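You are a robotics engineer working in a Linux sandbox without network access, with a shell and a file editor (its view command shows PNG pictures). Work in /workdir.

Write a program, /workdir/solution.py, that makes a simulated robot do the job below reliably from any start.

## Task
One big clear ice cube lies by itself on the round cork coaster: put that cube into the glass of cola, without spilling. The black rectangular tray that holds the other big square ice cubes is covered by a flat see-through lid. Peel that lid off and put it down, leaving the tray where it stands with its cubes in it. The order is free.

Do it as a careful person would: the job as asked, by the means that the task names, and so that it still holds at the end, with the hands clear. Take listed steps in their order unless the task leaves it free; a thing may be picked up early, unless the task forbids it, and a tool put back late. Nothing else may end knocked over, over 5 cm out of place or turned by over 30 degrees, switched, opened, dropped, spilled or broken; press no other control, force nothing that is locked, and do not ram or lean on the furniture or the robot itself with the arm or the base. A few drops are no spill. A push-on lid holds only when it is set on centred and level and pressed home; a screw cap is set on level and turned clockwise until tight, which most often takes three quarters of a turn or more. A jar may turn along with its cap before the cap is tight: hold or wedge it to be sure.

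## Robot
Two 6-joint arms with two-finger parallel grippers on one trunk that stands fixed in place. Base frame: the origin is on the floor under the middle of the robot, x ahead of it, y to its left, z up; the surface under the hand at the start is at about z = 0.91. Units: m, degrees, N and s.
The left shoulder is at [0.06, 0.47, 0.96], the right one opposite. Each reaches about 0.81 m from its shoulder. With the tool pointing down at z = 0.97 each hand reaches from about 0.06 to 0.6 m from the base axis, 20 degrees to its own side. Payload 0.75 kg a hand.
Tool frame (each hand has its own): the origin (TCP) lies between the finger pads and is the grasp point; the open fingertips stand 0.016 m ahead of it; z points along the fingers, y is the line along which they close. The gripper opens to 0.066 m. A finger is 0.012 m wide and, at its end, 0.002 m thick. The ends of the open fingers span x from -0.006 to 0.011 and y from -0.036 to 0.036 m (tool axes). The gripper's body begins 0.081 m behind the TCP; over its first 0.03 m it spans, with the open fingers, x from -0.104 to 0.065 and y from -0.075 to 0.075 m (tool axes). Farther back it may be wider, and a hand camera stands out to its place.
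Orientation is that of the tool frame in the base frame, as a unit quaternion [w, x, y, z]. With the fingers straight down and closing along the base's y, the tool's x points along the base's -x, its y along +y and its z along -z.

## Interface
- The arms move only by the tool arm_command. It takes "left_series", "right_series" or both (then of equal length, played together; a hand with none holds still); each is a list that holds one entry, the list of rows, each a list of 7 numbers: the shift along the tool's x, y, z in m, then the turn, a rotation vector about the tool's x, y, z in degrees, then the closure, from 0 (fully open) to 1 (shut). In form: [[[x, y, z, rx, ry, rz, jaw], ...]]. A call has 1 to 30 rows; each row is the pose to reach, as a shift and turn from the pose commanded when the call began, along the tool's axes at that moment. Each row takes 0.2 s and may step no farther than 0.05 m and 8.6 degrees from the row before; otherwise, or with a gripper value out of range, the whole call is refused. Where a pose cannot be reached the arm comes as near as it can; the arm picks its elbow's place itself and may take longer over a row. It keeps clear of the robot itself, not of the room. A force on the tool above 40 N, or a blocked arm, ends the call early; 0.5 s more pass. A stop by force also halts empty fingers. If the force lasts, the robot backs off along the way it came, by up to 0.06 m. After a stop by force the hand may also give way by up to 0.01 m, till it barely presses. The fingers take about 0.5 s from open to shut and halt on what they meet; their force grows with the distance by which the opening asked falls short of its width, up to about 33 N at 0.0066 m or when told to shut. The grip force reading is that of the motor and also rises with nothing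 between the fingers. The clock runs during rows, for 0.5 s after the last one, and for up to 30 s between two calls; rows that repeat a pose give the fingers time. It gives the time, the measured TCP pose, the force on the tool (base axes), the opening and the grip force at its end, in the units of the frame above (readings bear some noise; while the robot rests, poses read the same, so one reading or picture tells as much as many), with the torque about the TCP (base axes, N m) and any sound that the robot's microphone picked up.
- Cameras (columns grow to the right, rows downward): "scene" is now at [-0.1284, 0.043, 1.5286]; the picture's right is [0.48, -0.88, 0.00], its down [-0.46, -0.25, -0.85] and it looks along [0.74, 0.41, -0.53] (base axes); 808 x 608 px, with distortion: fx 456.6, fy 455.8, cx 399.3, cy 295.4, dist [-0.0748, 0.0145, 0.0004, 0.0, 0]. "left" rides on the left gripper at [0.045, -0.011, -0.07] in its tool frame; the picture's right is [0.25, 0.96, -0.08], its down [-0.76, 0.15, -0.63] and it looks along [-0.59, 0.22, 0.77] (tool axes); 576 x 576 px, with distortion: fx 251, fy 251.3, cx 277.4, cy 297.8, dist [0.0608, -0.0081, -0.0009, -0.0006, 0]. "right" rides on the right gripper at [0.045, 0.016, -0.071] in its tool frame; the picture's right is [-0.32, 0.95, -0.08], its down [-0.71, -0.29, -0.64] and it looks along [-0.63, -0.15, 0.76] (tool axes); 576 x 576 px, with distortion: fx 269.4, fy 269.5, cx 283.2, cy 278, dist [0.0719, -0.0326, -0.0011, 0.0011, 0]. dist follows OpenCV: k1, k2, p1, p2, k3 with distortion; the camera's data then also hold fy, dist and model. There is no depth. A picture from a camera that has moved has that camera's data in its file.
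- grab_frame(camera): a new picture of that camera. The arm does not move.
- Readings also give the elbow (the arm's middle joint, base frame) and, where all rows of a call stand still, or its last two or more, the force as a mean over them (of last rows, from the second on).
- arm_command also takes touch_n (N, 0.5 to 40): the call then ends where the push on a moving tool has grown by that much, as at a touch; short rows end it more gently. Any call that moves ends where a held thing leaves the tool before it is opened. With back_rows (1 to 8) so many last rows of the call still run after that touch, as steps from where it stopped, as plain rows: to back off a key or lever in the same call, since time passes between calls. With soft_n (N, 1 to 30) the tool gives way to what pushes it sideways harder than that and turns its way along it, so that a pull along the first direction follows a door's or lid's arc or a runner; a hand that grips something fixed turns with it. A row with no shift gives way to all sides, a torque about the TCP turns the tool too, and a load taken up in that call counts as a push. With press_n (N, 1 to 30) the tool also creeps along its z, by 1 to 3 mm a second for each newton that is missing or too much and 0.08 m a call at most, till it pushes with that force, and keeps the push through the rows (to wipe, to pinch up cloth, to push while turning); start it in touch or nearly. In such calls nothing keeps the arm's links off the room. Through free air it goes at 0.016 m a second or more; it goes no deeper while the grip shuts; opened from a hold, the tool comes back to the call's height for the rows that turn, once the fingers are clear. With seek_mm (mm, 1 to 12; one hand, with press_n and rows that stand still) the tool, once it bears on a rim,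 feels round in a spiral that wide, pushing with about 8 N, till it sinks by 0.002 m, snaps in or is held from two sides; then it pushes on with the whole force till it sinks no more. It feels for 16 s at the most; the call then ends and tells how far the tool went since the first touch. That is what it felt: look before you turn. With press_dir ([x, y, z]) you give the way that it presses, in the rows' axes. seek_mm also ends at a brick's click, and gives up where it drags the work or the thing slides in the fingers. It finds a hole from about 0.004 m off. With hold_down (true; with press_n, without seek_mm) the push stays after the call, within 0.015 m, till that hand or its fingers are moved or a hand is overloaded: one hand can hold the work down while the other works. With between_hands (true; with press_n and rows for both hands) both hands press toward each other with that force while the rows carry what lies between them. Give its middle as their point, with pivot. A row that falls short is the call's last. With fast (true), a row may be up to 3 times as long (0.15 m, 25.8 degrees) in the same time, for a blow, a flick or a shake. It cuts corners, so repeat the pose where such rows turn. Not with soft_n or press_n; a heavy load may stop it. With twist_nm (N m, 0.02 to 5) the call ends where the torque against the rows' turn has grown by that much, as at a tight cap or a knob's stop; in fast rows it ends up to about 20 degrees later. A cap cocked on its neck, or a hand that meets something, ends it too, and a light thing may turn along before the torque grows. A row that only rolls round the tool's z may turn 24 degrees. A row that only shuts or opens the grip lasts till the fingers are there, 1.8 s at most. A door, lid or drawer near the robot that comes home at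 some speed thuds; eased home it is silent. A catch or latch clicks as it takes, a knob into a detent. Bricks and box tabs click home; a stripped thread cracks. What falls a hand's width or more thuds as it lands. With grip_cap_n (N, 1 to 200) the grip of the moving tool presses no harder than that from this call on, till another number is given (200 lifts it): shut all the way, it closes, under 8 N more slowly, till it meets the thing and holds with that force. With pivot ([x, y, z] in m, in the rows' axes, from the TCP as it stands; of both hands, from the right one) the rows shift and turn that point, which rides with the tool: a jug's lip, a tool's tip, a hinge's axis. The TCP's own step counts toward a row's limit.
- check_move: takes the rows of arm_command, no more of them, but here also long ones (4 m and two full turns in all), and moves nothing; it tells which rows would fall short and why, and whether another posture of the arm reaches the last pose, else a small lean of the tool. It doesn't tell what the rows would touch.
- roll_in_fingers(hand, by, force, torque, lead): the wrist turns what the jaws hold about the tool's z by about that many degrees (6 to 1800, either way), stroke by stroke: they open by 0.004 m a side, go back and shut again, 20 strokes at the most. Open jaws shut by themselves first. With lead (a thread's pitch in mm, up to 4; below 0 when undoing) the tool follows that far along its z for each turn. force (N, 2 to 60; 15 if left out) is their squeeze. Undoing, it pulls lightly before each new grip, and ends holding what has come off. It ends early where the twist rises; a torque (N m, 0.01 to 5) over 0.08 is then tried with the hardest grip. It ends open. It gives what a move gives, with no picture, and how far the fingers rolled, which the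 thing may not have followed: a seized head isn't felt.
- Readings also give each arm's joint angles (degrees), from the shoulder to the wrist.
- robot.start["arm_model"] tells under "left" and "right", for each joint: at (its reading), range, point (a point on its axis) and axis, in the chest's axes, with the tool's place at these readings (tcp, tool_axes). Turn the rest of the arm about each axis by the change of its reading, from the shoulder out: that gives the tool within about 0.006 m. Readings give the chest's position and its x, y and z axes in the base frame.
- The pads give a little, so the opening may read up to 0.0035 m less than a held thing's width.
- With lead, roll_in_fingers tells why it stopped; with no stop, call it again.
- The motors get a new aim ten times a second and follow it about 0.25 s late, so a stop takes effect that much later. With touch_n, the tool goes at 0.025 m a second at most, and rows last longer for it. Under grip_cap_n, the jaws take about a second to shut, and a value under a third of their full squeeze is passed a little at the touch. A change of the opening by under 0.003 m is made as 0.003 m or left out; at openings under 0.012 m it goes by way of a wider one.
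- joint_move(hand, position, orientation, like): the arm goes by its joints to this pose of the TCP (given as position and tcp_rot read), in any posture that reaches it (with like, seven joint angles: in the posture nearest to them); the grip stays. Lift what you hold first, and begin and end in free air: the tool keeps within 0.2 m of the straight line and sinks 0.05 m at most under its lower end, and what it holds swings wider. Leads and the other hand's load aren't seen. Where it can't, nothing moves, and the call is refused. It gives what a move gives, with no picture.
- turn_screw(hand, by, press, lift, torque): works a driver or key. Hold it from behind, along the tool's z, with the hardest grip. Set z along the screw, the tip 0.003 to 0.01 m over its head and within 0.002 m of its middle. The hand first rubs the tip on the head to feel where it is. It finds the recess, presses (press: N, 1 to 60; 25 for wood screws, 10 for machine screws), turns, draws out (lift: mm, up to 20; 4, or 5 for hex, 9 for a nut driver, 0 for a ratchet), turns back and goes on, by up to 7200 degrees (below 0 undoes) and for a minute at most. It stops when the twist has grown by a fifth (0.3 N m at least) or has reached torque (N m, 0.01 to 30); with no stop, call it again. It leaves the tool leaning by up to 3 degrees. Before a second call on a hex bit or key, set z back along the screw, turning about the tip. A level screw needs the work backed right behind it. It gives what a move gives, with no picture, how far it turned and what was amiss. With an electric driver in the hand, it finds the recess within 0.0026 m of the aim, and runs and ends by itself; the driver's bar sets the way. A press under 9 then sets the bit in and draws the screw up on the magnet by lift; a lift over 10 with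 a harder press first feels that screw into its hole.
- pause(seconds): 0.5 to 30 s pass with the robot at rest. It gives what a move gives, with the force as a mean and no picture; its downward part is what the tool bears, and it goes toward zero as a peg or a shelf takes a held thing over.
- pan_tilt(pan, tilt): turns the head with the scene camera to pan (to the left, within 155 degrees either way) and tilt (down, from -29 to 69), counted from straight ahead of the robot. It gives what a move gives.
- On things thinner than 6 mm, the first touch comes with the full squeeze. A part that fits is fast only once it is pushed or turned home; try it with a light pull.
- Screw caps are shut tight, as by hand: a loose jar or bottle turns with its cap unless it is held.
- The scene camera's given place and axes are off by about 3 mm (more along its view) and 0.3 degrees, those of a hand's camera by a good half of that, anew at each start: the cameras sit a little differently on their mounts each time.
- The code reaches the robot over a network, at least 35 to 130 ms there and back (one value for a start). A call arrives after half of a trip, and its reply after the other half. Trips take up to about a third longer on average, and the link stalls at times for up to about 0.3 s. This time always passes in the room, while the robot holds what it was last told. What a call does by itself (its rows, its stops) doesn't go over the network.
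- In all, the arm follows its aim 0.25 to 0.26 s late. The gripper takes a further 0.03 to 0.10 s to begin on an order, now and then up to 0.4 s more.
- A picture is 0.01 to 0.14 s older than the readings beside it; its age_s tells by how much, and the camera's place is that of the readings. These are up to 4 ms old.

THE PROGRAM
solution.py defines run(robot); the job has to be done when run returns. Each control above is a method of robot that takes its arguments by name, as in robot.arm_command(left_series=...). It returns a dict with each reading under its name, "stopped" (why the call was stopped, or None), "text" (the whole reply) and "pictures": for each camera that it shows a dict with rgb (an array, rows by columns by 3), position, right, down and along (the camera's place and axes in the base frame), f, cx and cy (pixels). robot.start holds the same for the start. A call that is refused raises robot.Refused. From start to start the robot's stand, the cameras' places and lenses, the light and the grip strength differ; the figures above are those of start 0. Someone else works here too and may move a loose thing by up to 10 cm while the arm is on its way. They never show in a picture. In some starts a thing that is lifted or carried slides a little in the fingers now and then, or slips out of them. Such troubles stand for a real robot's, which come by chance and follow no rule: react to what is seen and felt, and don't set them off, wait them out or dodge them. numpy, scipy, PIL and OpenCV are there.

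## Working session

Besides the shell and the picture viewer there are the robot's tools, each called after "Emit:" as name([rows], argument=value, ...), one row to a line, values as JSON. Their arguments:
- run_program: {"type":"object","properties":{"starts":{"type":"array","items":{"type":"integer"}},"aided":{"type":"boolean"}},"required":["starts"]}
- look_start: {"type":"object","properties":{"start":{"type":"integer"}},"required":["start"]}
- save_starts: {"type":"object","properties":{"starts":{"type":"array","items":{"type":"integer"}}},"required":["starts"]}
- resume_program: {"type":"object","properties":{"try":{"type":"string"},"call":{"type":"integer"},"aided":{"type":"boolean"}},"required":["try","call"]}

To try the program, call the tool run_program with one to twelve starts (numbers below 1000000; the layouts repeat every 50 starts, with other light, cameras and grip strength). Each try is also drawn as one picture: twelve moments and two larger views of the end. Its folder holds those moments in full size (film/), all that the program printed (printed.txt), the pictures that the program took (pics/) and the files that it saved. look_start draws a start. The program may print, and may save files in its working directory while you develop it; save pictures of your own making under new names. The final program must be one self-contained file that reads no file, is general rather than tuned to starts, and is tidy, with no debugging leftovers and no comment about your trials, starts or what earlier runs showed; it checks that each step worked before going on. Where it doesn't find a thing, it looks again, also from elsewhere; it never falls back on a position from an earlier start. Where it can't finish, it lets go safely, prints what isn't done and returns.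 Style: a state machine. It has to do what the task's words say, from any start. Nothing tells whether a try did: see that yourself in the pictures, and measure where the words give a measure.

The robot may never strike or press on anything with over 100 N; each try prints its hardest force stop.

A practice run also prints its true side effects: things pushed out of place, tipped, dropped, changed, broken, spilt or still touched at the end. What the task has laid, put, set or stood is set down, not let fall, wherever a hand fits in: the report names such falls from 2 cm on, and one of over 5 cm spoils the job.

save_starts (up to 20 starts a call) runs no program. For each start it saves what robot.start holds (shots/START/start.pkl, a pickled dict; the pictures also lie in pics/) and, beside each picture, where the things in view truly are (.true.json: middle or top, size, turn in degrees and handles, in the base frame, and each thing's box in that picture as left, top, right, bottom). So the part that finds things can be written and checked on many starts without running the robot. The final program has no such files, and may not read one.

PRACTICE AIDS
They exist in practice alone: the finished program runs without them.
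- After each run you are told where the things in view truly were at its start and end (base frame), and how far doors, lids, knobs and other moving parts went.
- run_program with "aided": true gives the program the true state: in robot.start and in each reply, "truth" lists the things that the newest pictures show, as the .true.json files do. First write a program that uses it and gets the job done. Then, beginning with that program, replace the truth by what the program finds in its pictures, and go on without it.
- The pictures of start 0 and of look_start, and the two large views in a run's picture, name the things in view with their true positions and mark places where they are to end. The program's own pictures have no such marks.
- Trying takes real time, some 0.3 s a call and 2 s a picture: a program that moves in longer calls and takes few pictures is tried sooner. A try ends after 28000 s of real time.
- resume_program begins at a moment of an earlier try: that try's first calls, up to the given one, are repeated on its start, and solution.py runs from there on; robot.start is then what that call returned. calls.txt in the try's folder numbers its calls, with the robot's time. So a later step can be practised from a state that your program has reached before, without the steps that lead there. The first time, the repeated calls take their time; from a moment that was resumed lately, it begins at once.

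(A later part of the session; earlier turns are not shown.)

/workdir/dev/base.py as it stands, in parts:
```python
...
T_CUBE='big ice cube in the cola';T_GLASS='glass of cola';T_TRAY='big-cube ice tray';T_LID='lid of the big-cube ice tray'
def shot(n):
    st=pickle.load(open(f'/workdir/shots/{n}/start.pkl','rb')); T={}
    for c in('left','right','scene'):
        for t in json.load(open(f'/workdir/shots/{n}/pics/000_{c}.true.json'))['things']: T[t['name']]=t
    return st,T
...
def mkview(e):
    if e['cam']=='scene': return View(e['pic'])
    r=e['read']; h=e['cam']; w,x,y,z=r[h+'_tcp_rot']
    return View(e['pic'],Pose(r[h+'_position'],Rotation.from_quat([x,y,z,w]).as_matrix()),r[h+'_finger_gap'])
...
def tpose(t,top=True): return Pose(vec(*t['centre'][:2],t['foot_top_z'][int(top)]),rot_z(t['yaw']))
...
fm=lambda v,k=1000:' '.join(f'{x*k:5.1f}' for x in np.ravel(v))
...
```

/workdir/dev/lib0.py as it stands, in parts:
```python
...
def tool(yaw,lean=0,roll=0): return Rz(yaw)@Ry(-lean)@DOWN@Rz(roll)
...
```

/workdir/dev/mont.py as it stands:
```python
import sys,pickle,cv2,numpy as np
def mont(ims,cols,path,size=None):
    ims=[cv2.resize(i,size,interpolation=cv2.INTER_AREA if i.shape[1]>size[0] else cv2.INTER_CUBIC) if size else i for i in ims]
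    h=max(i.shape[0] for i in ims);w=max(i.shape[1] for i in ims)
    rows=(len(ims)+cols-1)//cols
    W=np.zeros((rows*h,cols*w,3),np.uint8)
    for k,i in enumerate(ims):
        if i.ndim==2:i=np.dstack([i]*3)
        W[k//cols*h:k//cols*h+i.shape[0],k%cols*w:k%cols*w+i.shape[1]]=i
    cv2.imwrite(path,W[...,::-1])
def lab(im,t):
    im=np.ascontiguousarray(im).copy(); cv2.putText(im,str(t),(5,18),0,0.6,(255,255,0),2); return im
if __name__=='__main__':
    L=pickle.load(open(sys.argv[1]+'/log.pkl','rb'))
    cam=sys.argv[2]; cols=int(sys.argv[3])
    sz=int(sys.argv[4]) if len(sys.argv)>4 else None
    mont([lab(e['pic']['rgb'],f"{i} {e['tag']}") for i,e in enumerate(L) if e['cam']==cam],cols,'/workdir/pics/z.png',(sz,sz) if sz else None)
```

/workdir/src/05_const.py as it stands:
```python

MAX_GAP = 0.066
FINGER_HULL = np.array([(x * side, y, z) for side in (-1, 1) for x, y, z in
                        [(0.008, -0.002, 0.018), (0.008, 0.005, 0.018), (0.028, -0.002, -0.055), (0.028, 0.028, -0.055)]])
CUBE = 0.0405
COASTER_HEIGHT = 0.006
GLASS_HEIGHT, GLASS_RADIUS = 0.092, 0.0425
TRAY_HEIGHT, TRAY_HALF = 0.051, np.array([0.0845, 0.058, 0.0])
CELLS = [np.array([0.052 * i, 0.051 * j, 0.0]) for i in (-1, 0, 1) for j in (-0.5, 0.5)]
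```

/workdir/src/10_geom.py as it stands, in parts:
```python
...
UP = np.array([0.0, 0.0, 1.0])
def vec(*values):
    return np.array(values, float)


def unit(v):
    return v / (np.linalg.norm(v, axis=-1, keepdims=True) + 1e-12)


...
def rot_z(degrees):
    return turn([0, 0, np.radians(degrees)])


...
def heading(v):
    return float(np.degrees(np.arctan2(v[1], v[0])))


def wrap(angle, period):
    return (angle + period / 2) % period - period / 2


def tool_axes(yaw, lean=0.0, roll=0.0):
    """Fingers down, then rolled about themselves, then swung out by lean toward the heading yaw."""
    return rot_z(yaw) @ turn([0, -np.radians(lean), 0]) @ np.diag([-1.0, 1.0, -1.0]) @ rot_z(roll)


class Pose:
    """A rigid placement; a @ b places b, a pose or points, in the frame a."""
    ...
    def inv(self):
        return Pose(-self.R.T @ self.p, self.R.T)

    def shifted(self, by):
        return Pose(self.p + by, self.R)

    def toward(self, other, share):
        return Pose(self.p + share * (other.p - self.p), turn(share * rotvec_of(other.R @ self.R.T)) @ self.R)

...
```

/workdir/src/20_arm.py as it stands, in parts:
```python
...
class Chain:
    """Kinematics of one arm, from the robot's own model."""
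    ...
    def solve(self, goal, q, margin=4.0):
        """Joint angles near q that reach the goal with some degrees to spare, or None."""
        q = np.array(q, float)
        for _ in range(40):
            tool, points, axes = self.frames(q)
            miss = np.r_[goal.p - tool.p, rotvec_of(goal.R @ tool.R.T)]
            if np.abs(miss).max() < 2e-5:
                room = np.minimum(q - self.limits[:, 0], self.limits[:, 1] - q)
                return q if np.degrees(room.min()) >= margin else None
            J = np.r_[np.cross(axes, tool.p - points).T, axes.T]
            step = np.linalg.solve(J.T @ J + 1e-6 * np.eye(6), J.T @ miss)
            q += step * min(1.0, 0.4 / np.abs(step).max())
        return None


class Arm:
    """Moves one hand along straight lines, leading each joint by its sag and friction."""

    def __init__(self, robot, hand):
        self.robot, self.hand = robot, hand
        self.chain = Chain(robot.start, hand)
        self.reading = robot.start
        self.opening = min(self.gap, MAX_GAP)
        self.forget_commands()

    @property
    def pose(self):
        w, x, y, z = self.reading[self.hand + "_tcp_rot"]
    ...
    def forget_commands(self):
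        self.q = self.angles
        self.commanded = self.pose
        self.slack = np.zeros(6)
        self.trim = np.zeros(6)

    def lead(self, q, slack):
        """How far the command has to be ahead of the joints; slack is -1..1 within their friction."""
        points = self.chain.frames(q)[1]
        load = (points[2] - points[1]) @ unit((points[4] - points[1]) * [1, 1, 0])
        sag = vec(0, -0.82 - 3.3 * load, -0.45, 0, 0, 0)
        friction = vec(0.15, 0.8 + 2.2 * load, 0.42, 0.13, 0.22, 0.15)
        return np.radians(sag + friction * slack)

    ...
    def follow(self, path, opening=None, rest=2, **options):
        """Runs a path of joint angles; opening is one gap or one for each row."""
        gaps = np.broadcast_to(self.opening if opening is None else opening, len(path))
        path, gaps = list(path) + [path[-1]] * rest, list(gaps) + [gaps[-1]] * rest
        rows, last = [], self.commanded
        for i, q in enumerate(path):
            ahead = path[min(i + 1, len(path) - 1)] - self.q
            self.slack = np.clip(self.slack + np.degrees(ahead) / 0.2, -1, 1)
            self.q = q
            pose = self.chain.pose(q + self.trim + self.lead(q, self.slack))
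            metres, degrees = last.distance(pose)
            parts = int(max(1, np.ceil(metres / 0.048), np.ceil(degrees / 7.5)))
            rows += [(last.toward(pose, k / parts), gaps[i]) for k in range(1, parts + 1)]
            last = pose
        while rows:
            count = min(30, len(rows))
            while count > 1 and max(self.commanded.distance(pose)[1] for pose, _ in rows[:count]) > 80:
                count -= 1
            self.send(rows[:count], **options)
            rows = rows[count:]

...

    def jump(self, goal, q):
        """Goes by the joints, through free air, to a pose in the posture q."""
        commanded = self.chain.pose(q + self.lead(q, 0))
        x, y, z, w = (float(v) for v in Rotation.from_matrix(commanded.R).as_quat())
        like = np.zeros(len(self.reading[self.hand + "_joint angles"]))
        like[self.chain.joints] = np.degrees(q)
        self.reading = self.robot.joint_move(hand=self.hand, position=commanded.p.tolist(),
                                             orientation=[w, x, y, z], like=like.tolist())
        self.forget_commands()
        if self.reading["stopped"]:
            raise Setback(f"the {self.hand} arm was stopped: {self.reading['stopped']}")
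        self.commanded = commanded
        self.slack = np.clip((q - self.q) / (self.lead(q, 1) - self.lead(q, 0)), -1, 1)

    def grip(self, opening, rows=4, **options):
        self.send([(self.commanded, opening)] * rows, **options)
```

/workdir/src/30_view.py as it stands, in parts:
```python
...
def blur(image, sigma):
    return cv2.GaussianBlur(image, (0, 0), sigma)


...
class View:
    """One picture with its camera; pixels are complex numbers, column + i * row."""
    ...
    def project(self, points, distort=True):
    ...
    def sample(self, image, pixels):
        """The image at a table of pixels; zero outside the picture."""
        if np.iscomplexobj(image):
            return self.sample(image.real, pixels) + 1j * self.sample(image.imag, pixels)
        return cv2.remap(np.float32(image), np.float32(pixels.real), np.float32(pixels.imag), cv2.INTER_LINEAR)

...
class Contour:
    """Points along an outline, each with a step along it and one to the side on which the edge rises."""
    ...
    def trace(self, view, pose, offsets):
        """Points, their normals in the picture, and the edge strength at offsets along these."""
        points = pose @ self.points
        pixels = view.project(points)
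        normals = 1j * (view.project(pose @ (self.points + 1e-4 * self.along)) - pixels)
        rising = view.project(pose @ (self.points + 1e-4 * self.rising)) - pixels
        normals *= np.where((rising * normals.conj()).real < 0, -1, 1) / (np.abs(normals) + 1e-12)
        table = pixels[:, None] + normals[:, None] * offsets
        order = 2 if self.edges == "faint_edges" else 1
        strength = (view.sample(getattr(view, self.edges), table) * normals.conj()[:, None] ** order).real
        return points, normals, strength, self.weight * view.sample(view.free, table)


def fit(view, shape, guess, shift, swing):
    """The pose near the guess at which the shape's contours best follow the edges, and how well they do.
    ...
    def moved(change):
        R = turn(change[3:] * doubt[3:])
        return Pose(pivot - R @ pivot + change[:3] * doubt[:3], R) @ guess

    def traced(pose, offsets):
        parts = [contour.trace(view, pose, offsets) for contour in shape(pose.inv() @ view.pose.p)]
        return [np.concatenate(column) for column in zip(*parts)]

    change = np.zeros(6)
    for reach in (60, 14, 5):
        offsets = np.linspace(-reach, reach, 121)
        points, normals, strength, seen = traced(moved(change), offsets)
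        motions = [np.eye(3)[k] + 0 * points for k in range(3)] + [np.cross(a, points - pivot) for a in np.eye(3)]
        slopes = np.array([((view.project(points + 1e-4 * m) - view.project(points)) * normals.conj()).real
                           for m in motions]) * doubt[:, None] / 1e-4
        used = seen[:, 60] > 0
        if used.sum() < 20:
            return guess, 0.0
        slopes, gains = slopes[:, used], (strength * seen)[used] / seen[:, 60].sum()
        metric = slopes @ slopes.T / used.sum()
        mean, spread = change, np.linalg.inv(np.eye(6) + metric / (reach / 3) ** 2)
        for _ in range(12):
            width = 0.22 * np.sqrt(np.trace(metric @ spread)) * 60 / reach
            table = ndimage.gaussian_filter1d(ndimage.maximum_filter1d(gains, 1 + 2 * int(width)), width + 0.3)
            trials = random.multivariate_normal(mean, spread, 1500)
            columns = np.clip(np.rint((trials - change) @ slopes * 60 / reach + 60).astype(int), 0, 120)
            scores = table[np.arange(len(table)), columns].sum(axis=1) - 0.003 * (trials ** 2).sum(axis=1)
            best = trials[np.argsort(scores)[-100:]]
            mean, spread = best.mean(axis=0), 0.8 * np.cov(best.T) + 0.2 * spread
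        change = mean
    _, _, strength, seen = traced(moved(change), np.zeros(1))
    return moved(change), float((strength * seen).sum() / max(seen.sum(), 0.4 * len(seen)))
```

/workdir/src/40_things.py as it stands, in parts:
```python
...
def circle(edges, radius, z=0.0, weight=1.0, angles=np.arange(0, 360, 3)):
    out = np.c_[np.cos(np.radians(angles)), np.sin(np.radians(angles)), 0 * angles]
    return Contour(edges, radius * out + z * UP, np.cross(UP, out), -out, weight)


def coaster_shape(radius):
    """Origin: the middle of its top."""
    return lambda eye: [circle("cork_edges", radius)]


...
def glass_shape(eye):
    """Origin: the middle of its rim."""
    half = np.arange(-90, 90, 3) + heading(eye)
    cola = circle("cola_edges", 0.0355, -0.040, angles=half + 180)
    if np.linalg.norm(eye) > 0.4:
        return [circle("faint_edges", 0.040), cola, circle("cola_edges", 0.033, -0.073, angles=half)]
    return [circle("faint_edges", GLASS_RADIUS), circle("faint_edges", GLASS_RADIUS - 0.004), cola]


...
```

View /workdir/pics/z.png

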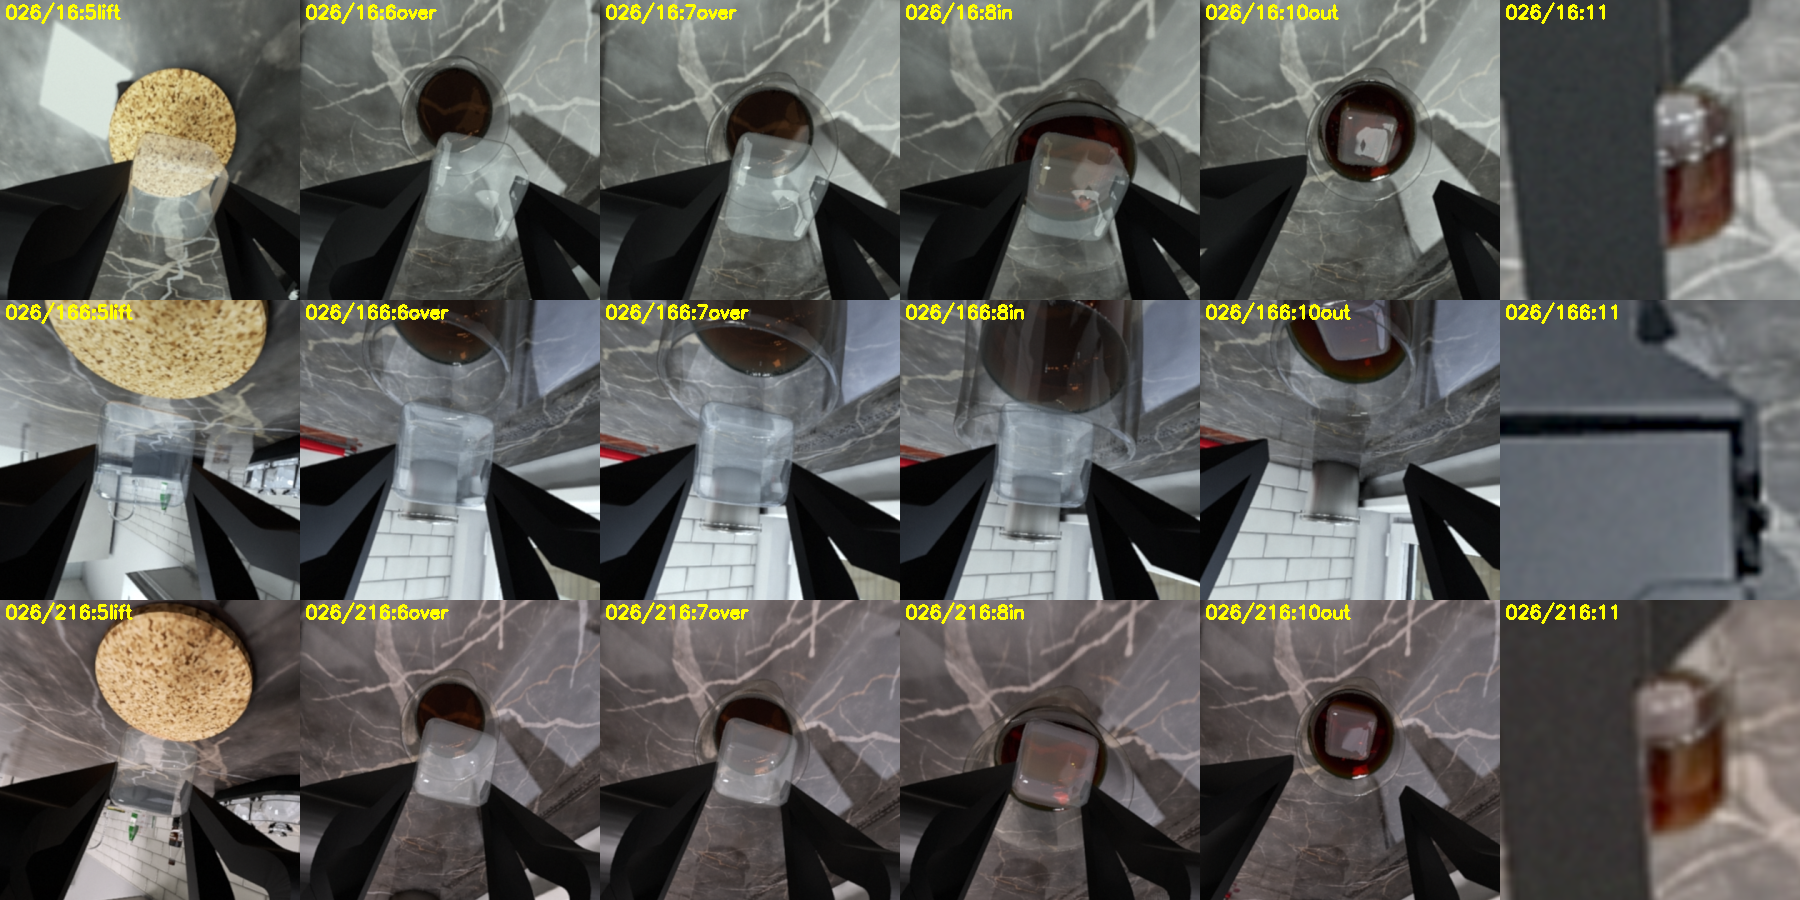

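```bash
cd /workdir && sed -i 's/GLASS_HEIGHT, GLASS_RADIUS = 0.092, 0.0425/GLASS_HEIGHT, GLASS_RADIUS = 0.092, 0.0435/' src/05_const.py && sed -i 's/circle("cola_edges", 0.0355, -0.040/circle("cola_edges", 0.036, -0.040/' src/40_things.py && echo 'COASTER_RADIUS = 0.048' >> src/05_const.py && cat > src/50_find.py <<'E'


# ---------------------------------------------------------------- finding the things

def ramp(values, low, high):
    return np.clip((values - low) / (high - low), 0, 1)


class Plan:
    """A square of a level plane, seen through a view as if from above."""

    def __init__(self, view, middle, reach, step=0.003):
        self.view, self.step = view, step
        ticks = np.arange(-reach, reach + 1e-6, step)
        grid = np.stack(np.meshgrid(ticks, ticks, [0.0], indexing="ij"), axis=-1)[:, :, 0]
        self.points = middle @ grid
        self.inside = np.linalg.norm(grid, axis=-1) <= reach
        self.pixels = view.project(self.points)
        self.seen = view.sample(view.free, self.pixels)

    def of(self, image):
        return self.view.sample(image, self.pixels) * self.seen

    def ring_mean(self, values, inner, outer):
        ticks = np.arange(-int(outer / self.step), int(outer / self.step) + 1) * self.step
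        radii = np.hypot(*np.meshgrid(ticks, ticks))
        kernel = np.float32((radii >= inner) & (radii <= outer))
        kernel /= kernel.sum()
        return cv2.filter2D(values, -1, kernel) / np.maximum(cv2.filter2D(self.seen, -1, kernel), 0.7)

    def peaks(self, values, least, count):
        """The highest separate peaks, as (height, place)."""
        tops = (values == ndimage.maximum_filter(values, int(0.05 / self.step))) & (values > least) & self.inside
        return sorted(zip(values[tops], self.points[tops]), key=lambda peak: -peak[0])[:count]

    def spots(self, evidence, radius):
        values = self.of(blur(evidence, 1))
        contrast = self.ring_mean(values, 0, radius) - self.ring_mean(values, 1.2 * radius, 1.7 * radius)
        return [place for _, place in self.peaks(contrast, 0.12, 3)]


def best_fit(view, shape, guesses, least, rise=0.008, twist=0.01):
    """The best of the fits that begin at the guesses, or None if it is poor."""
    swing = (0.2, 0.2, twist) if view.hand is None else (3, 3, twist)
    fits = [fit(view, shape, guess, (max(rise, 0.008), max(rise, 0.008), rise), swing) for guess in guesses]
    pose, score = max(fits, key=lambda found: found[1], default=(None, 0.0))
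    best_fit.scores = [round(f[1], 2) for f in fits]
    return pose if score >= least else None


def find_coaster(view, near, reach, radius, rise=0.008):
    """near is a point on the counter, reach how far from it to search."""
    plan = Plan(view, Pose(near + COASTER_HEIGHT * UP), reach)
    cork = ramp(blur(view.warmth, 1.5), 0.1, 0.3) * ramp(blur(view.light, 1.5), -0.3, 0.1)
    return best_fit(view, coaster_shape(radius), [Pose(place) for place in plan.spots(cork, radius)], 0.65, rise)


def find_glass(view, near, reach):
    plan = Plan(view, Pose(near + 0.045 * UP), reach)
    cola = ramp(blur(view.warmth, 1.5), 0.03, 0.25) * ramp(-view.light, 0.1, 0.6)
    guesses = [Pose(place + (GLASS_HEIGHT - 0.045) * UP) for place in plan.spots(cola, 0.036)]
    return best_fit(view, glass_shape, guesses, 0.45)


def find_tray(view, near, reach):
    """Looks for a grid of light cells between dark walls; one cell may be empty."""
    peaks, light = [], blur(view.light, 0.6)
    for yaw in range(-90, 90, 6):
        plan = Plan(view, Pose(near + (TRAY_HEIGHT - 0.003) * UP, rot_z(yaw)), reach + 0.09)
        top = plan.of(light)

        def at(values, offset):
            return np.roll(values, -np.rint(vec(*offset[:2]) / plan.step).astype(int), axis=(0, 1))

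        across = cv2.erode(cv2.blur(top, (11, 1)), np.ones((3, 1)))
        along = cv2.erode(cv2.blur(top, (1, 11)), np.ones((1, 3)))
        walls = np.max([at(across, (d, 0)) for d in (-0.026, 0.026)] + [at(along, (0, d)) for d in (-0.026, 0.026)], axis=0)
        cell = np.clip(cv2.blur(top, (9, 9)) - walls, -0.1, 0.25) * (cv2.blur(plan.seen, (19, 19)) > 0.99)
        cells = np.array([at(cell, offset) for offset in CELLS])
        grid = (cells.sum(axis=0) - cells.min(axis=0)) / (len(CELLS) - 1)
        peaks += [(height, Pose(place + 0.003 * UP, rot_z(yaw))) for height, place in plan.peaks(grid, 0.03, 2)]
    peaks.sort(key=lambda peak: -peak[0])
    find_tray.peaks = [round(float(p[0]), 2) for p in peaks[:4]]
    return best_fit(view, tray_shape, [pose for _, pose in peaks[:4]], 0.35, twist=3)
E
cat > dev/t22.py <<'E'
exec(open('/workdir/dev/base.py').read())
cam=sys.argv[1]
for n in range(*map(int,sys.argv[2:5])):
    st,T=shot(n); v=mkview(dict(cam=cam,pic=st['pictures'][cam],read=st)); near=vec(.5,.3,.91); t=time.time(); out=[]
    for name,f,G in(('co',lambda:find_coaster(v,near,.6,.048,.03),tpose(T[T_CUBE],0)),('gl',lambda:find_glass(v,near,.6),tpose(T[T_GLASS])),('tr',lambda:find_tray(v,near,.45),tpose(T[T_TRAY]))):
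        P=f(); out.append(f"{name} {fm(P.p-G.p) if P else '      -          '} {best_fit.scores}")
    print(n,*out,find_tray.peaks[:1],f'{wrap(heading(P.R[:,0])-T[T_TRAY]["yaw"],180):.0f}' if P else '',f'{time.time()-t:.1f}s')
E
python3 dev/t22.py scene 0 38 2
```

```text
0 co  -0.9  -0.2  -2.1 [1.04] gl -10.6  -5.6   3.2 [0.48, 0.26, 0.15] tr  -0.4   0.5  -0.9 [0.61, 0.61, 0.61, 0.61] [0.25] -1 1.8s
2 co -30.8   7.8  28.2 [1.01] gl  -6.7   1.4   3.6 [0.51, 0.21, 0.23] tr  -1.7   2.8   1.5 [0.59, 0.59, 0.59, 0.59] [0.25] -0 1.8s
4 co  -2.9  11.2   2.7 [1.02] gl -12.9   4.9   8.6 [0.51, 0.29, 0.18] tr  -2.2  13.6   2.8 [0.7, 0.7, 0.7, 0.7] [0.25] -0 1.8s
6 co -25.6  -1.4  28.9 [1.02] gl       -           [0.23, 0.28, 0.22] tr   6.5  -0.0  -0.8 [0.63, 0.63, 0.63, 0.63] [0.25] 0 1.8s
8 co -24.0   3.9  23.3 [1.03] gl -11.8  -5.6   2.7 [0.51, 0.26, 0.18] tr   1.5  -0.4  -4.5 [0.21, 0.21, 0.68, 0.68] [0.25] 1 1.7s
10 co  -3.7   4.5   3.8 [1.02] gl  -0.3   2.3  -3.5 [0.48, 0.25, 0.16] tr   5.1   4.5  -3.7 [0.62, 0.62, 0.62, 0.11] [0.25] 0 1.6s
12 co   0.5   1.0  -1.8 [1.02] gl       -           [0.44, 0.25, 0.18] tr   6.2   1.7  -3.7 [0.62, 0.62, 0.62, 0.62] [0.25] -0 1.5s
14 co -12.1  -1.0  16.3 [1.04] gl       -           [0.45, 0.11, 0.23] tr   4.0  -1.3   1.8 [0.64, 0.64, 0.64, 0.64] [0.25] 0 1.6s
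16 co   4.6   0.5  -7.2 [1.01] gl       -           [0.25, 0.17, 0.27] tr   6.4   1.9  -7.6 [0.55, 0.55, 0.24, 0.24] [0.25] -0 1.6s
18 co -14.1   4.0  21.0 [1.04] gl   5.7   3.0  -4.2 [0.54, 0.23, 0.21] tr   7.5   2.6  -0.3 [0.64, 0.64, 0.63, 0.25] [0.25] 0 1.6s
20 co  12.3  -1.6  -6.4 [1.02] gl   0.8  -0.0  -0.4 [0.47, 0.2, 0.21] tr   4.6   1.9   3.0 [0.69, 0.69, 0.69, 0.69] [0.25] -0 1.7s
22 co  12.9  -6.4 -18.5 [1.02] gl       -           [0.39, 0.18, 0.22] tr   0.5  -1.7  -2.3 [0.65, 0.65, 0.65, 0.65] [0.25] 0 1.7s
24 co   9.6  -0.8 -10.0 [1.0] gl  -8.4  -1.6   4.5 [0.48, 0.22, 0.21] tr   0.6   2.2   0.8 [0.59, 0.59, 0.59, 0.29] [0.25] 0 1.7s
26 co -23.5   1.7  26.3 [0.99] gl  -4.2  -2.9  -1.5 [0.45, 0.25, 0.25] tr   6.6  -1.7  -4.8 [0.58, 0.58, 0.58, 0.27] [0.25] -0 1.7s
28 co  17.7   1.0 -16.7 [1.02] gl  -4.8   1.5   8.2 [0.53, 0.27, 0.19] tr   4.9   4.5   1.8 [0.23, 0.23, 0.59, 0.59] [0.25] -1 1.8s
30 co  -4.7   1.5   6.3 [1.03] gl  -6.5  -1.7   3.2 [0.53, 0.21, 0.26] tr   1.1   2.6   1.5 [0.59, 0.59, 0.59, 0.59] [0.25] -0 1.7s
32 co  -9.6  -4.3   5.8 [1.08] gl       -           [0.44, 0.23, 0.22] tr  -6.2  -4.0   3.6 [0.66, 0.66, 0.66, 0.31] [0.25] -0 1.7s
34 co  -0.2   0.0   7.7 [0.98] gl   2.3  -4.7   5.6 [0.46, 0.26, 0.3] tr   9.3   1.5   1.4 [0.59, 0.59, 0.59, 0.59] [0.25] -0 1.6s
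36 co  -6.9   4.2   4.0 [0.99] gl   3.5   6.2  -6.0 [0.63, 0.21, 0.22] tr   5.7   3.9  -5.4 [0.25, 0.56, 0.55, 0.65] [0.25] 0 1.5s
```

```bash
cd /workdir && python3 - <<'E'
s=open('src/40_things.py').read()
s=s.replace('''    if np.linalg.norm(eye) > 0.4:
        return [circle("faint_edges", 0.040), cola,''','''    if np.linalg.norm(eye) > 0.25:
        return [circle("faint_edges", GLASS_RADIUS - 0.002, weight=0.4), cola,''')
open('src/40_things.py','w').write(s)
s=open('src/50_find.py').read()
s=s.replace("np.clip(cv2.blur(top, (9, 9)) - walls, -0.1, 0.25)","np.tanh(3 * (cv2.blur(top, (9, 9)) - walls))").replace("plan.peaks(grid, 0.03, 2)","plan.peaks(grid, 0.1, 2)")
open('src/50_find.py','w').write(s)
E
python3 dev/t22.py scene 1 38 2 | cut -d']' -f2- & python3 dev/t22.py left 0 38 4 > /tmp/l.txt; wait; cat /tmp/l.txt
```

```text
 gl -11.7  -3.2   2.4 [0.7, 0.35, 0.23] tr  -7.0   1.9   0.4 [0.59, 0.59, 0.59, 0.25] [0.85] -1 3.5s
 gl       -           [0.45, 0.27, 0.41] tr   7.1   3.7   3.1 [0.59, 0.59, 0.59, 0.2] [0.81] 0 3.6s
 gl  -2.6   1.8   1.9 [0.66, 0.29, 0.37] tr   3.1   3.8  -0.5 [0.57, 0.57, 0.21, 0.26] [0.85] -0 3.8s
 gl  -8.6  -0.4  -0.2 [0.67, 0.23, 0.33] tr   1.9   3.7  -6.4 [0.68, 0.26, 0.68, 0.35] [0.87] 1 4.3s
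 gl -11.4  -0.5  -2.7 [0.61, 0.26, 0.25] tr  -4.3   2.9  -3.9 [0.63, 0.63, 0.28, 0.28] [0.86] 0 4.3s
 gl  -8.6   0.6   2.3 [0.45, 0.4, 0.31] tr   4.6   4.2  -4.6 [0.62, 0.62, 0.27, 0.27] [0.84] 0 4.2s
 gl       -           [0.29, 0.28, 0.38] tr   0.7   3.9   0.5 [0.57, 0.57, 0.39, 0.57] [0.84] -1 4.0s
 gl -11.8  -1.8   5.8 [0.52, 0.22, 0.2] tr   1.8   3.6  -1.7 [0.62, 0.62, 0.26, 0.26] [0.88] -0 4.0s
 gl  -7.1  -0.2   5.4 [0.49, 0.27, 0.16] tr   2.6   2.3   1.5 [0.64, 0.32, 0.64, 0.32] [0.9] 0 2.2s
 gl  -0.5  -0.4  -4.5 [0.56, 0.24, 0.26] tr   1.3   1.0  -0.5 [0.69, 0.69, 0.69, 0.2] [0.85] 0 1.7s
 gl   1.3  -2.3  -2.8 [0.59, 0.35, 0.29] tr   5.9  -2.0  -2.7 [0.6, 0.23, 0.6, 0.28] [0.88] -0 1.7s
 gl   2.1  -2.1   3.1 [0.66, 0.4, 0.33] tr   7.8  -1.0   3.7 [0.63, 0.63, 0.26, 0.27] [0.85] 0 1.7s
 gl  -6.2  -2.9   9.9 [0.65, 0.27, 0.35] tr  -2.6  -2.4   8.0 [0.62, 0.62, 0.2, 0.31] [0.83] 0 1.8s
 gl  -8.3 -11.4   9.8 [0.52, 0.3, 0.33] tr   2.9  -2.5   4.2 [0.56, 0.66, 0.21, 0.56] [0.87] 0 1.7s
 gl   0.5   0.9  -3.0 [0.66, 0.29, 0.27] tr   3.3  -0.8  -1.0 [0.63, 0.63, 0.29, 0.19] [0.86] -0 1.8s
 gl -11.8  -3.2   7.6 [0.48, 0.31, 0.33] tr   0.4   1.4   1.3 [0.57, 0.57, 0.57, 0.25] [0.84] -0 1.6s
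 gl   0.4   2.2  -0.7 [0.67, 0.27, 0.37] tr   7.6   4.8  -2.5 [0.6, 0.6, 0.21, 0.28] [0.87] 0 1.6s
 gl   6.5   2.3  -3.2 [0.71, 0.34, 0.26] tr  10.4   2.7  -4.7 [0.58, 0.58, 0.21, 0.21] [0.86] -1 1.6s
 gl   9.6   7.2  -5.3 [0.67, 0.23, 0.39] tr  15.3   6.8  -4.2 [0.59, 0.59, 0.25, 0.25] [0.84] -0 1.6s
0 co  -2.1   6.8  -6.7 [0.95, 0.39] gl       -           [0.3, 0.35, 0.37] tr   3.3   3.8   1.8 [0.68, 0.35, 0.67, 0.31] [0.91] -2 3.1s
4 co  -5.7   3.0  -6.3 [0.99] gl       -           [0.29, 0.31, 0.2] tr  -0.2   0.7  -2.5 [0.65, 0.45, 0.64, 0.47] [0.92] -2 3.5s
8 co  19.4  17.8  18.1 [1.04] gl  -0.7   7.5   3.3 [0.69, 0.32, 0.34] tr  11.4  15.9   8.4 [0.42, 0.53, 0.32, 0.09] [0.28] -1 2.4s
12 co       -           [] gl  -1.1  -5.4 -11.0 [0.71, 0.3, 0.36] tr   1.2  -9.7  -2.8 [0.68, 0.65, 0.44, 0.35] [0.84] 0 3.3s
16 co -14.0   3.1  -7.1 [0.97] gl       -           [0.23] tr       -           [0.19, 0.25, 0.2, 0.23] [0.58]  2.9s
20 co       -           [] gl   4.1  17.6   7.4 [0.71, 0.41, 0.24] tr       -           [0.1, 0.06, 0.06, 0.2] [0.26]  3.3s
24 co       -           [0.45, 0.47, 0.45] gl -11.4   4.4   0.6 [0.66, 0.33, 0.27] tr  23.1 -19.2  -3.5 [0.65, 0.64, 0.13, 0.65] [0.33] -88 2.7s
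28 co       -           [] gl -13.0   6.1  -4.7 [0.73, 0.32, 0.23] tr       -           [0.08, 0.1, 0.11, 0.16] [0.32]  3.9s
32 co       -           [0.58, 0.57, 0.59] gl  -1.6  -9.5  -0.6 [0.67, 0.31, 0.19] tr   7.1  -8.4   2.9 [0.7, 0.68, 0.59, 0.44] [0.86] -0 3.7s
36 co       -           [] gl -15.3   0.7 -10.5 [0.72, 0.28, 0.21] tr       -           [0.11, 0.08, 0.12, 0.09] [0.34]  3.5s
```

```bash
cd /workdir && python3 - <<'E'
s=open('src/30_view.py').read()
s=s.replace('''        return points, normals, strength, self.weight * view.sample(view.free, table)
''','''        return points, normals, strength, view.sample(view.free, table), np.full(len(points), self.weight)
''').replace('''"""Points, their normals in the picture, and the edge strength at offsets along these."""''','''"""Points, their normals in the picture, edge strength and visibility at offsets along these, weights."""''')
s=s.replace("points, normals, strength, seen = traced","points, normals, strength, seen, weights = traced")
s=s.replace("(strength * seen)[used] / seen[:, 60].sum()","(strength * seen * weights[:, None])[used] / weights[used].sum()")
s=s.replace('''    _, _, strength, seen = traced(moved(change), np.zeros(1))
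    return moved(change), float((strength * seen).sum() / max(seen.sum(), 0.4 * len(seen)))''','''    _, _, strength, seen, weights = traced(moved(change), np.zeros(1))
    return moved(change), float(weights @ (strength * seen)[:, 0] / max(weights @ seen[:, 0], 0.7 * weights.sum()))''')
open('src/30_view.py','w').write(s)

s=open('src/20_arm.py').read()
s=s.replace('''        return None


class Arm:''','''        return None

    def posture(self, goal, elbow=28.0):
        """Joint angles that reach the goal with the wrist bent down and the elbow by that many degrees, or None."""
        wrist = goal @ (self.tool.inv() @ self.points[4])
        q = np.radians([heading(wrist - self.shoulder) * self.axes[0, 2], 30, 70, 0, 50, 0])
        first = self.pose(q).R
        twist = first.T @ goal.R
        q[5] = np.arctan2(twist[1, 0] - twist[0, 1], twist[0, 0] + twist[1, 1]) * (self.axes[5] @ self.tool.R[:, 2])
        q = self.solve(goal, q)
        fits = q is not None and np.degrees(q[2]) >= elbow and np.degrees(q[4]) >= 6 and abs(q[3]) < 2.2
        return q if fits else None


class Arm:''')
s=s.replace("        first = self.pose(q).R\n        twist = first.T @ goal.R\n","        twist = self.pose(q).R.T @ goal.R\n")
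a=s.index('    def jump'); b=s.index('    def grip')
s=s[:a]+'''    def swing(self, q, **options):
        """Goes to the joint angles q by the joints."""
        count = int(np.abs(q - self.q).max() / 0.09) + 1
        self.follow(list(np.linspace(self.q, q, count + 1)[1:]), **options)

    def take_hold(self):
        """Commands the arm to where it is, so that the commanded pose is known exactly."""
        commanded = self.chain.pose(self.q + self.lead(self.q, 0))
        x, y, z, w = (float(v) for v in Rotation.from_matrix(commanded.R).as_quat())
        self.reading = self.robot.joint_move(hand=self.hand, position=commanded.p.tolist(), orientation=[w, x, y, z],
                                             like=[float(v) for v in self.reading[self.hand + "_joint angles"]])
        self.forget_commands()
        if not self.reading["stopped"]:
            self.commanded = commanded

'''+s[b:]+'''
    def look(self):
        return View(self.robot.grab_frame(camera=self.hand)["pictures"][self.hand], self.pose, self.gap)
'''
s=s.replace("        self.trim = np.zeros(6)\n","").replace("q + self.trim + ","q + ")
open('src/20_arm.py','w').write(s)
E
rm src/50_find.py
cat > src/05_const.py <<'E'

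COUNTER_GUESS = 0.91
MAX_GAP = 0.066
FINGERTIP = 0.016
CUBE = 0.0405

# One finger from its inner face outward, and the rest of the hand, in the tool's frame.
FINGER_HULL = np.array([(x * side, y, z) for side in (-1, 1) for x, y, z in [
    (0.008, -0.002, 0.018), (0.008, 0.005, 0.018), (0.028, -0.002, -0.055), (0.028, 0.028, -0.055)]])
HAND_POINTS = np.array([(x, y * side, z) for side in (-1, 0, 1) for x, y, z in [
    (0.0, 0.036, 0.012), (0.015, 0.05, -0.03), (-0.015, 0.05, -0.03), (0.03, 0.07, -0.07), (-0.03, 0.07, -0.07),
    (0.035, 0.078, -0.1), (-0.035, 0.078, -0.1), (0.062, 0.035, -0.07), (0.066, 0.035, -0.1),
    (-0.104, 0.035, -0.085), (-0.1, 0.035, -0.13), (0.04, 0.04, -0.17), (-0.04, 0.04, -0.17)]])
E
cat > src/40_things.py <<'E'


class Plan:
    """A patch of a level plane, seen through a view as if from above."""

    def __init__(self, view, middle, reach, step=0.003):
        self.view, self.step = view, step
        ticks = np.arange(-reach, reach + 1e-6, step)
        grid = np.stack(np.meshgrid(ticks, ticks, [0.0], indexing="ij"), axis=-1)[:, :, 0]
        self.points = middle @ grid
        self.inside = np.linalg.norm(grid, axis=-1) <= reach
        self.pixels = view.project(self.points)
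        self.seen = view.sample(view.free, self.pixels)

    def of(self, image):
        return self.view.sample(image, self.pixels) * self.seen

    def ring_mean(self, values, inner, outer):
        ticks = np.arange(-int(outer / self.step), int(outer / self.step) + 1) * self.step
        radii = np.hypot(*np.meshgrid(ticks, ticks))
        kernel = np.float32((radii >= inner) & (radii <= outer))
        kernel /= kernel.sum()
        return cv2.filter2D(values, -1, kernel) / np.maximum(cv2.filter2D(self.seen, -1, kernel), 0.7)

    def peaks(self, values, least, count):
        """The highest separate peaks, as (height, place)."""
        tops = (values == ndimage.maximum_filter(values, int(0.05 / self.step))) & (values > least) & self.inside
        return sorted(zip(values[tops], self.points[tops]), key=lambda peak: -peak[0])[:count]

    def spots(self, evidence, radius):
        """Places where a disc stands out from its surroundings."""
        values = self.of(blur(evidence, 1))
        contrast = self.ring_mean(values, 0, radius) - self.ring_mean(values, 1.2 * radius, 1.7 * radius)
        return [place for _, place in self.peaks(contrast, 0.12, 3)]


# ---------------------------------------------------------------- the things

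def segment(edges, start, end, rising, weight):
    count = int(np.linalg.norm(end - start) / 0.004) + 2
    return Contour(edges, np.linspace(start, end, count), unit(end - start), rising, weight)


def circle(edges, radius, z=0.0, weight=1.0, angles=np.arange(0, 360, 3)):
    out = np.c_[np.cos(np.radians(angles)), np.sin(np.radians(angles)), 0 * angles]
    return Contour(edges, radius * out + z * UP, np.cross(UP, out), -out, weight)


class Thing:
    """Something that stands on the counter. Its frame lies in the middle of its top; pose is None while unknown."""
    name, height, radius, least_score, twist, pose = "", 0.0, 0.0, 0.5, 0.01, None

    def match(self, view, guesses, doubt=0.008):
        """The best of the fits that begin at the guesses, or None if it is poor."""
        tilt = 0.2 if view.hand is None else 3.0
        fits = [fit(view, self.shape, guess, doubt, (tilt, tilt, self.twist)) for guess in guesses]
        pose, self.score = max(fits, key=lambda found: found[1], default=(None, 0.0))
        return pose if self.score >= self.least_score else None

    def outside(self, local):
        return np.hypot(local[..., 0], local[..., 1]) - self.radius

    def clearance(self, points):
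        if self.pose is None:
            return np.inf
        local = self.pose.inv() @ points
        return np.maximum(self.outside(local), local[..., 2]).min()


class Coaster(Thing):
    name, height, radius, least_score = "coaster", 0.006, 0.048, 0.65

    def shape(self, eye):
        return [circle("cork_edges", self.radius)]

    def guesses(self, view, near, reach):
        cork = ramp(blur(view.warmth, 1.5), 0.1, 0.3) * ramp(blur(view.light, 1.5), -0.3, 0.1)
        return [Pose(place) for place in Plan(view, Pose(near + self.height * UP), reach).spots(cork, self.radius)]


class Glass(Thing):
    name, height, radius, least_score = "glass of cola", 0.092, 0.0435, 0.45
    level = -0.040

    def shape(self, eye):
        half = np.arange(-90, 90, 3) + heading(eye)
        cola = circle("cola_edges", 0.036, self.level, 1.5, half + 180)
        if np.linalg.norm(eye) > 0.25:
            return [cola, circle("cola_edges", 0.033, -0.073, 1.5, half), circle("faint_edges", self.radius - 0.002)]
        return [cola, circle("faint_edges", self.radius), circle("faint_edges", self.radius - 0.004, weight=0.5)]

    def guesses(self, view, near, reach):
        cola = ramp(blur(view.warmth, 1.5), 0.03, 0.25) * ramp(-view.light, 0.1, 0.6)
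        plan = Plan(view, Pose(near + self.height / 2 * UP), reach)
        return [Pose(place + self.height / 2 * UP) for place in plan.spots(cola, 0.036)]


class Tray(Thing):
    """Its x axis runs along its length, away from the robot."""
    name, height, least_score, twist = "ice tray", 0.051, 0.4, 3.0
    half = vec(0.0845, 0.058, 0)
    cells = [vec(0.052 * i, 0.051 * j, 0) for i in (-1, 0, 1) for j in (-0.5, 0.5)]

    def outside(self, local):
        return (np.abs(local) - self.half)[..., :2].max(axis=-1)

    def shape(self, eye):
        contours, foot = [], self.half - vec(0.0066, 0.0064, 0)

        def side(edges, normal, half, z, rising, weight, centre=0.0):
            along = np.cross(UP, normal)
            middle, length = centre + normal * half + z * UP, np.abs(along * half).max() - 0.006
            contours.append(segment(edges, middle - length * along, middle + length * along, rising, weight))

        for normal in (vec(1, 0, 0), vec(0, 1, 0), vec(-1, 0, 0), vec(0, -1, 0)):
            if eye @ normal > abs(normal @ self.half) + 0.2 * eye[2]:
                side("light_edges", normal, foot, -self.height, normal, 2)
                side("light_edges", normal, self.half, -0.0045, UP, 2)
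            else:
                side("faint_edges", normal, self.half, 0.0005, normal, 0.7)
            for cell in self.cells:
                half, z = (0.0259, 0.0) if (eye - cell) @ normal > 0.0259 else (0.0228, -0.0046)
                side("light_edges", normal, half, z, -normal, 0.1 + ramp(unit(eye - cell)[2], 0.2, 0.6), cell)
        for signs in (vec(1, 1, 0), vec(1, -1, 0), vec(-1, 1, 0), vec(-1, -1, 0)):
            if np.count_nonzero(signs * eye > foot) == 1:
                corner = signs * (foot - 0.004)
                out = unit(np.cross(UP, eye - corner))
                out *= np.sign(out @ signs)
                low, high = corner + 0.004 * out - 0.049 * UP, corner + 0.0046 * out - 0.016 * UP
                contours.append(segment("light_edges", low, high, out, 3))
        return contours

    def guesses(self, view, near, reach):
        """Looks for a grid of light cells between dark walls; one cell may be empty."""
        peaks, light = [], blur(view.light, 0.6)

        def at(values, x, y, _=0):
            return np.roll(values, (-round(x / plan.step), -round(y / plan.step)), axis=(0, 1))

        for yaw in range(-90, 90, 6):
            plan = Plan(view, Pose(near + (self.height - 0.003) * UP, rot_z(yaw)), reach + 0.09)
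            top = plan.of(light)
            across = cv2.erode(cv2.blur(top, (11, 1)), np.ones((3, 1)))
            along = cv2.erode(cv2.blur(top, (1, 11)), np.ones((1, 3)))
            walls = np.max([[at(across, d, 0), at(along, 0, d)] for d in (-0.026, 0.026)], axis=(0, 1))
            cell = np.tanh(3 * (cv2.blur(top, (9, 9)) - walls)) * (cv2.blur(plan.seen, (19, 19)) > 0.99)
            cells = np.array([at(cell, *offset) for offset in self.cells])
            grid = (cells.sum(axis=0) - cells.min(axis=0)) / (len(cells) - 1)
            peaks += [(height, Pose(place + 0.003 * UP, rot_z(yaw))) for height, place in plan.peaks(grid, 0.25, 2)]
        return [pose for _, pose in sorted(peaks, key=lambda peak: -peak[0])[:3]]


def cube_shape(eye, rounding=0.006):
    """The outline of the clear cube about its middle."""
    core, contours = CUBE / 2 - rounding - 0.0003, []
    for k, first, second in itertools.product(range(3), (-1, 1), (-1, 1)):
        along, a, b = np.eye(3)[k], first * np.eye(3)[k - 1], second * np.eye(3)[k - 2]
        if (eye @ a > CUBE / 2) != (eye @ b > CUBE / 2):
            out = unit(np.cross(along, eye - core * (a + b)))
            middle = core * (a + b) + rounding * out * np.sign(out @ (a + b))
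            contours.append(Contour("faint_edges", middle + np.linspace(-core, core, 24)[:, None] * along, along, out))
    return contours


class CubeVotes:
    """Adds up, over several pictures, how well the cube's outline shows at each place and turn on a surface."""
    yaws = np.arange(0, 90, 5)

    def __init__(self, reach, step=0.0015):
        ticks = np.arange(-reach, reach + 1e-6, step)
        places = np.stack(np.meshgrid(ticks, ticks, [CUBE / 2]), axis=-1).reshape(-1, 3)
        self.places, self.step = places[np.hypot(places[:, 0], places[:, 1]) <= reach], step
        self.total, self.count = np.zeros((len(self.yaws), len(self.places))), 0

    def add(self, view, surface):
        pixels = 0.25 * self.step * view.focal[0] / np.linalg.norm(surface.p - view.pose.p)
        edges = view.faint_edges * view.free
        edges = blur(edges.real, pixels) + 1j * blur(edges.imag, pixels)
        eye = surface.inv() @ view.pose.p - CUBE / 2 * UP
        for row, R in zip(self.total, map(rot_z, self.yaws)):
            doubts, weights = [], []
            for contour in cube_shape(eye @ R):
                start, end = (view.project(surface @ (self.places + R @ contour.points[i])) for i in (0, -1))
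                line = view.sample(edges, np.linspace(start, end, 20, axis=1)).mean(axis=1)
                doubts.append(np.exp(4 * (line * np.exp(-2j * np.angle(end - start))).real))
                weights.append(np.sqrt(np.abs(end - start)) + 1e-6)
            row -= np.log(np.average(doubts, axis=0, weights=weights)) / 4
        self.count += 1

    def best(self):
        """The cube's likeliest pose on the surface, its score, and its lead over any other pose."""
        scores = self.total / self.count
        k, i = np.unravel_index(scores.argmax(), scores.shape)
        others = ((np.linalg.norm(self.places - self.places[i], axis=1) > 0.008)
                  | (np.abs(wrap(self.yaws - self.yaws[k], 90)) > 12)[:, None])
        return Pose(self.places[i], rot_z(self.yaws[k])), scores[k, i], scores[k, i] - scores[others].max()
E
python3 - <<'E'
s=open('/workdir/src/10_geom.py').read()
s=s.replace('''def tool_axes''','''def ramp(values, low, high):
    return np.clip((values - low) / (high - low), 0, 1)


def tool_axes''')
s=s.replace('''    def toward(''','''    def levelled(self, z):
        return Pose([*self.p[:2], z], rot_z(heading(self.R[:, 0])))

    def toward(''')
open('/workdir/src/10_geom.py','w').write(s)
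E
cat > dev/t23.py <<'E'
exec(open('/workdir/dev/base.py').read())
for n in range(38):
    st,T=shot(n); c=vec(*T[T_CUBE]['centre']); cy=T[T_CUBE]['yaw']; tr=Tray(); tr.pose=tpose(T[T_TRAY]); z0=T[T_TRAY]['foot_top_z'][0]; out=[]
    ch=Chain(st,'left'); h=heading(c-ch.shoulder); d=wrap(cy-h,90); t=time.time()
    if np.linalg.norm((c-ch.shoulder)[:2])<.68: continue
    for dd in(d,d-90*np.sign(d),0):
      for skew in(0,15)[:1+(dd!=0)]:
        r='-'
        for L in range(0,66,5):
            R=tool_axes(h+dd-np.sign(dd)*min(skew,abs(dd)),L); P=Pose(c-R[:,2]*.015,R)
            if ch.posture(P.shifted(UP*.01),32) is not None: r=f"L{L} tr{tr.clearance(P@HAND_POINTS)*1e3:.0f} z{((P@HAND_POINTS)[:,2].min()-z0)*1e3:.0f}"; break
        out.append(f'{dd:.0f}/{skew}: {r}')
    print(n,' | '.join(out),f'{time.time()-t:.1f}s')
E
python3 dev/t23.py
```

```text
2 -41/0: L60 tr11 z15 | -41/15: L45 tr11 z28 | 49/0: - | 49/15: L50 tr61 z28 | 0/0: L40 tr39 z28 0.3s
10 41/0: L50 tr77 z28 | 41/15: L40 tr67 z28 | -49/0: L60 tr24 z15 | -49/15: L45 tr24 z28 | 0/0: L35 tr49 z28 0.3s
15 -24/0: L50 tr23 z29 | -24/15: L45 tr33 z29 | 66/0: - | 66/15: - | 0/0: L45 tr33 z29 0.3s
19 -40/0: L60 tr6 z15 | -40/15: L45 tr20 z28 | 50/0: - | 50/15: L55 tr57 z24 | 0/0: L40 tr32 z28 0.3s
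20 -41/0: L60 tr25 z16 | -41/15: L50 tr23 z29 | 49/0: - | 49/15: L55 tr68 z25 | 0/0: L40 tr42 z29 0.3s
22 44/0: - | 44/15: L50 tr65 z28 | -46/0: - | -46/15: L55 tr15 z24 | 0/0: L45 tr32 z28 0.4s
24 43/0: L65 tr68 z6 | 43/15: L50 tr62 z28 | -47/0: - | -47/15: L50 tr14 z28 | 0/0: L45 tr32 z28 0.3s
27 43/0: L60 tr77 z15 | 43/15: L45 tr57 z28 | -47/0: L65 tr9 z6 | -47/15: L50 tr8 z28 | 0/0: L40 tr34 z28 0.3s
31 -37/0: L45 tr24 z29 | -37/15: L40 tr33 z29 | 53/0: - | 53/15: L45 tr75 z29 | 0/0: L35 tr50 z29 0.3s
33 44/0: L55 tr73 z25 | 44/15: L40 tr68 z29 | -46/0: L55 tr17 z25 | -46/15: L40 tr22 z29 | 0/0: L35 tr46 z29 0.3s
36 44/0: L50 tr71 z29 | 44/15: L40 tr68 z29 | -46/0: L50 tr28 z29 | -46/15: L40 tr30 z29 | 0/0: L35 tr50 z29 0.2s
```

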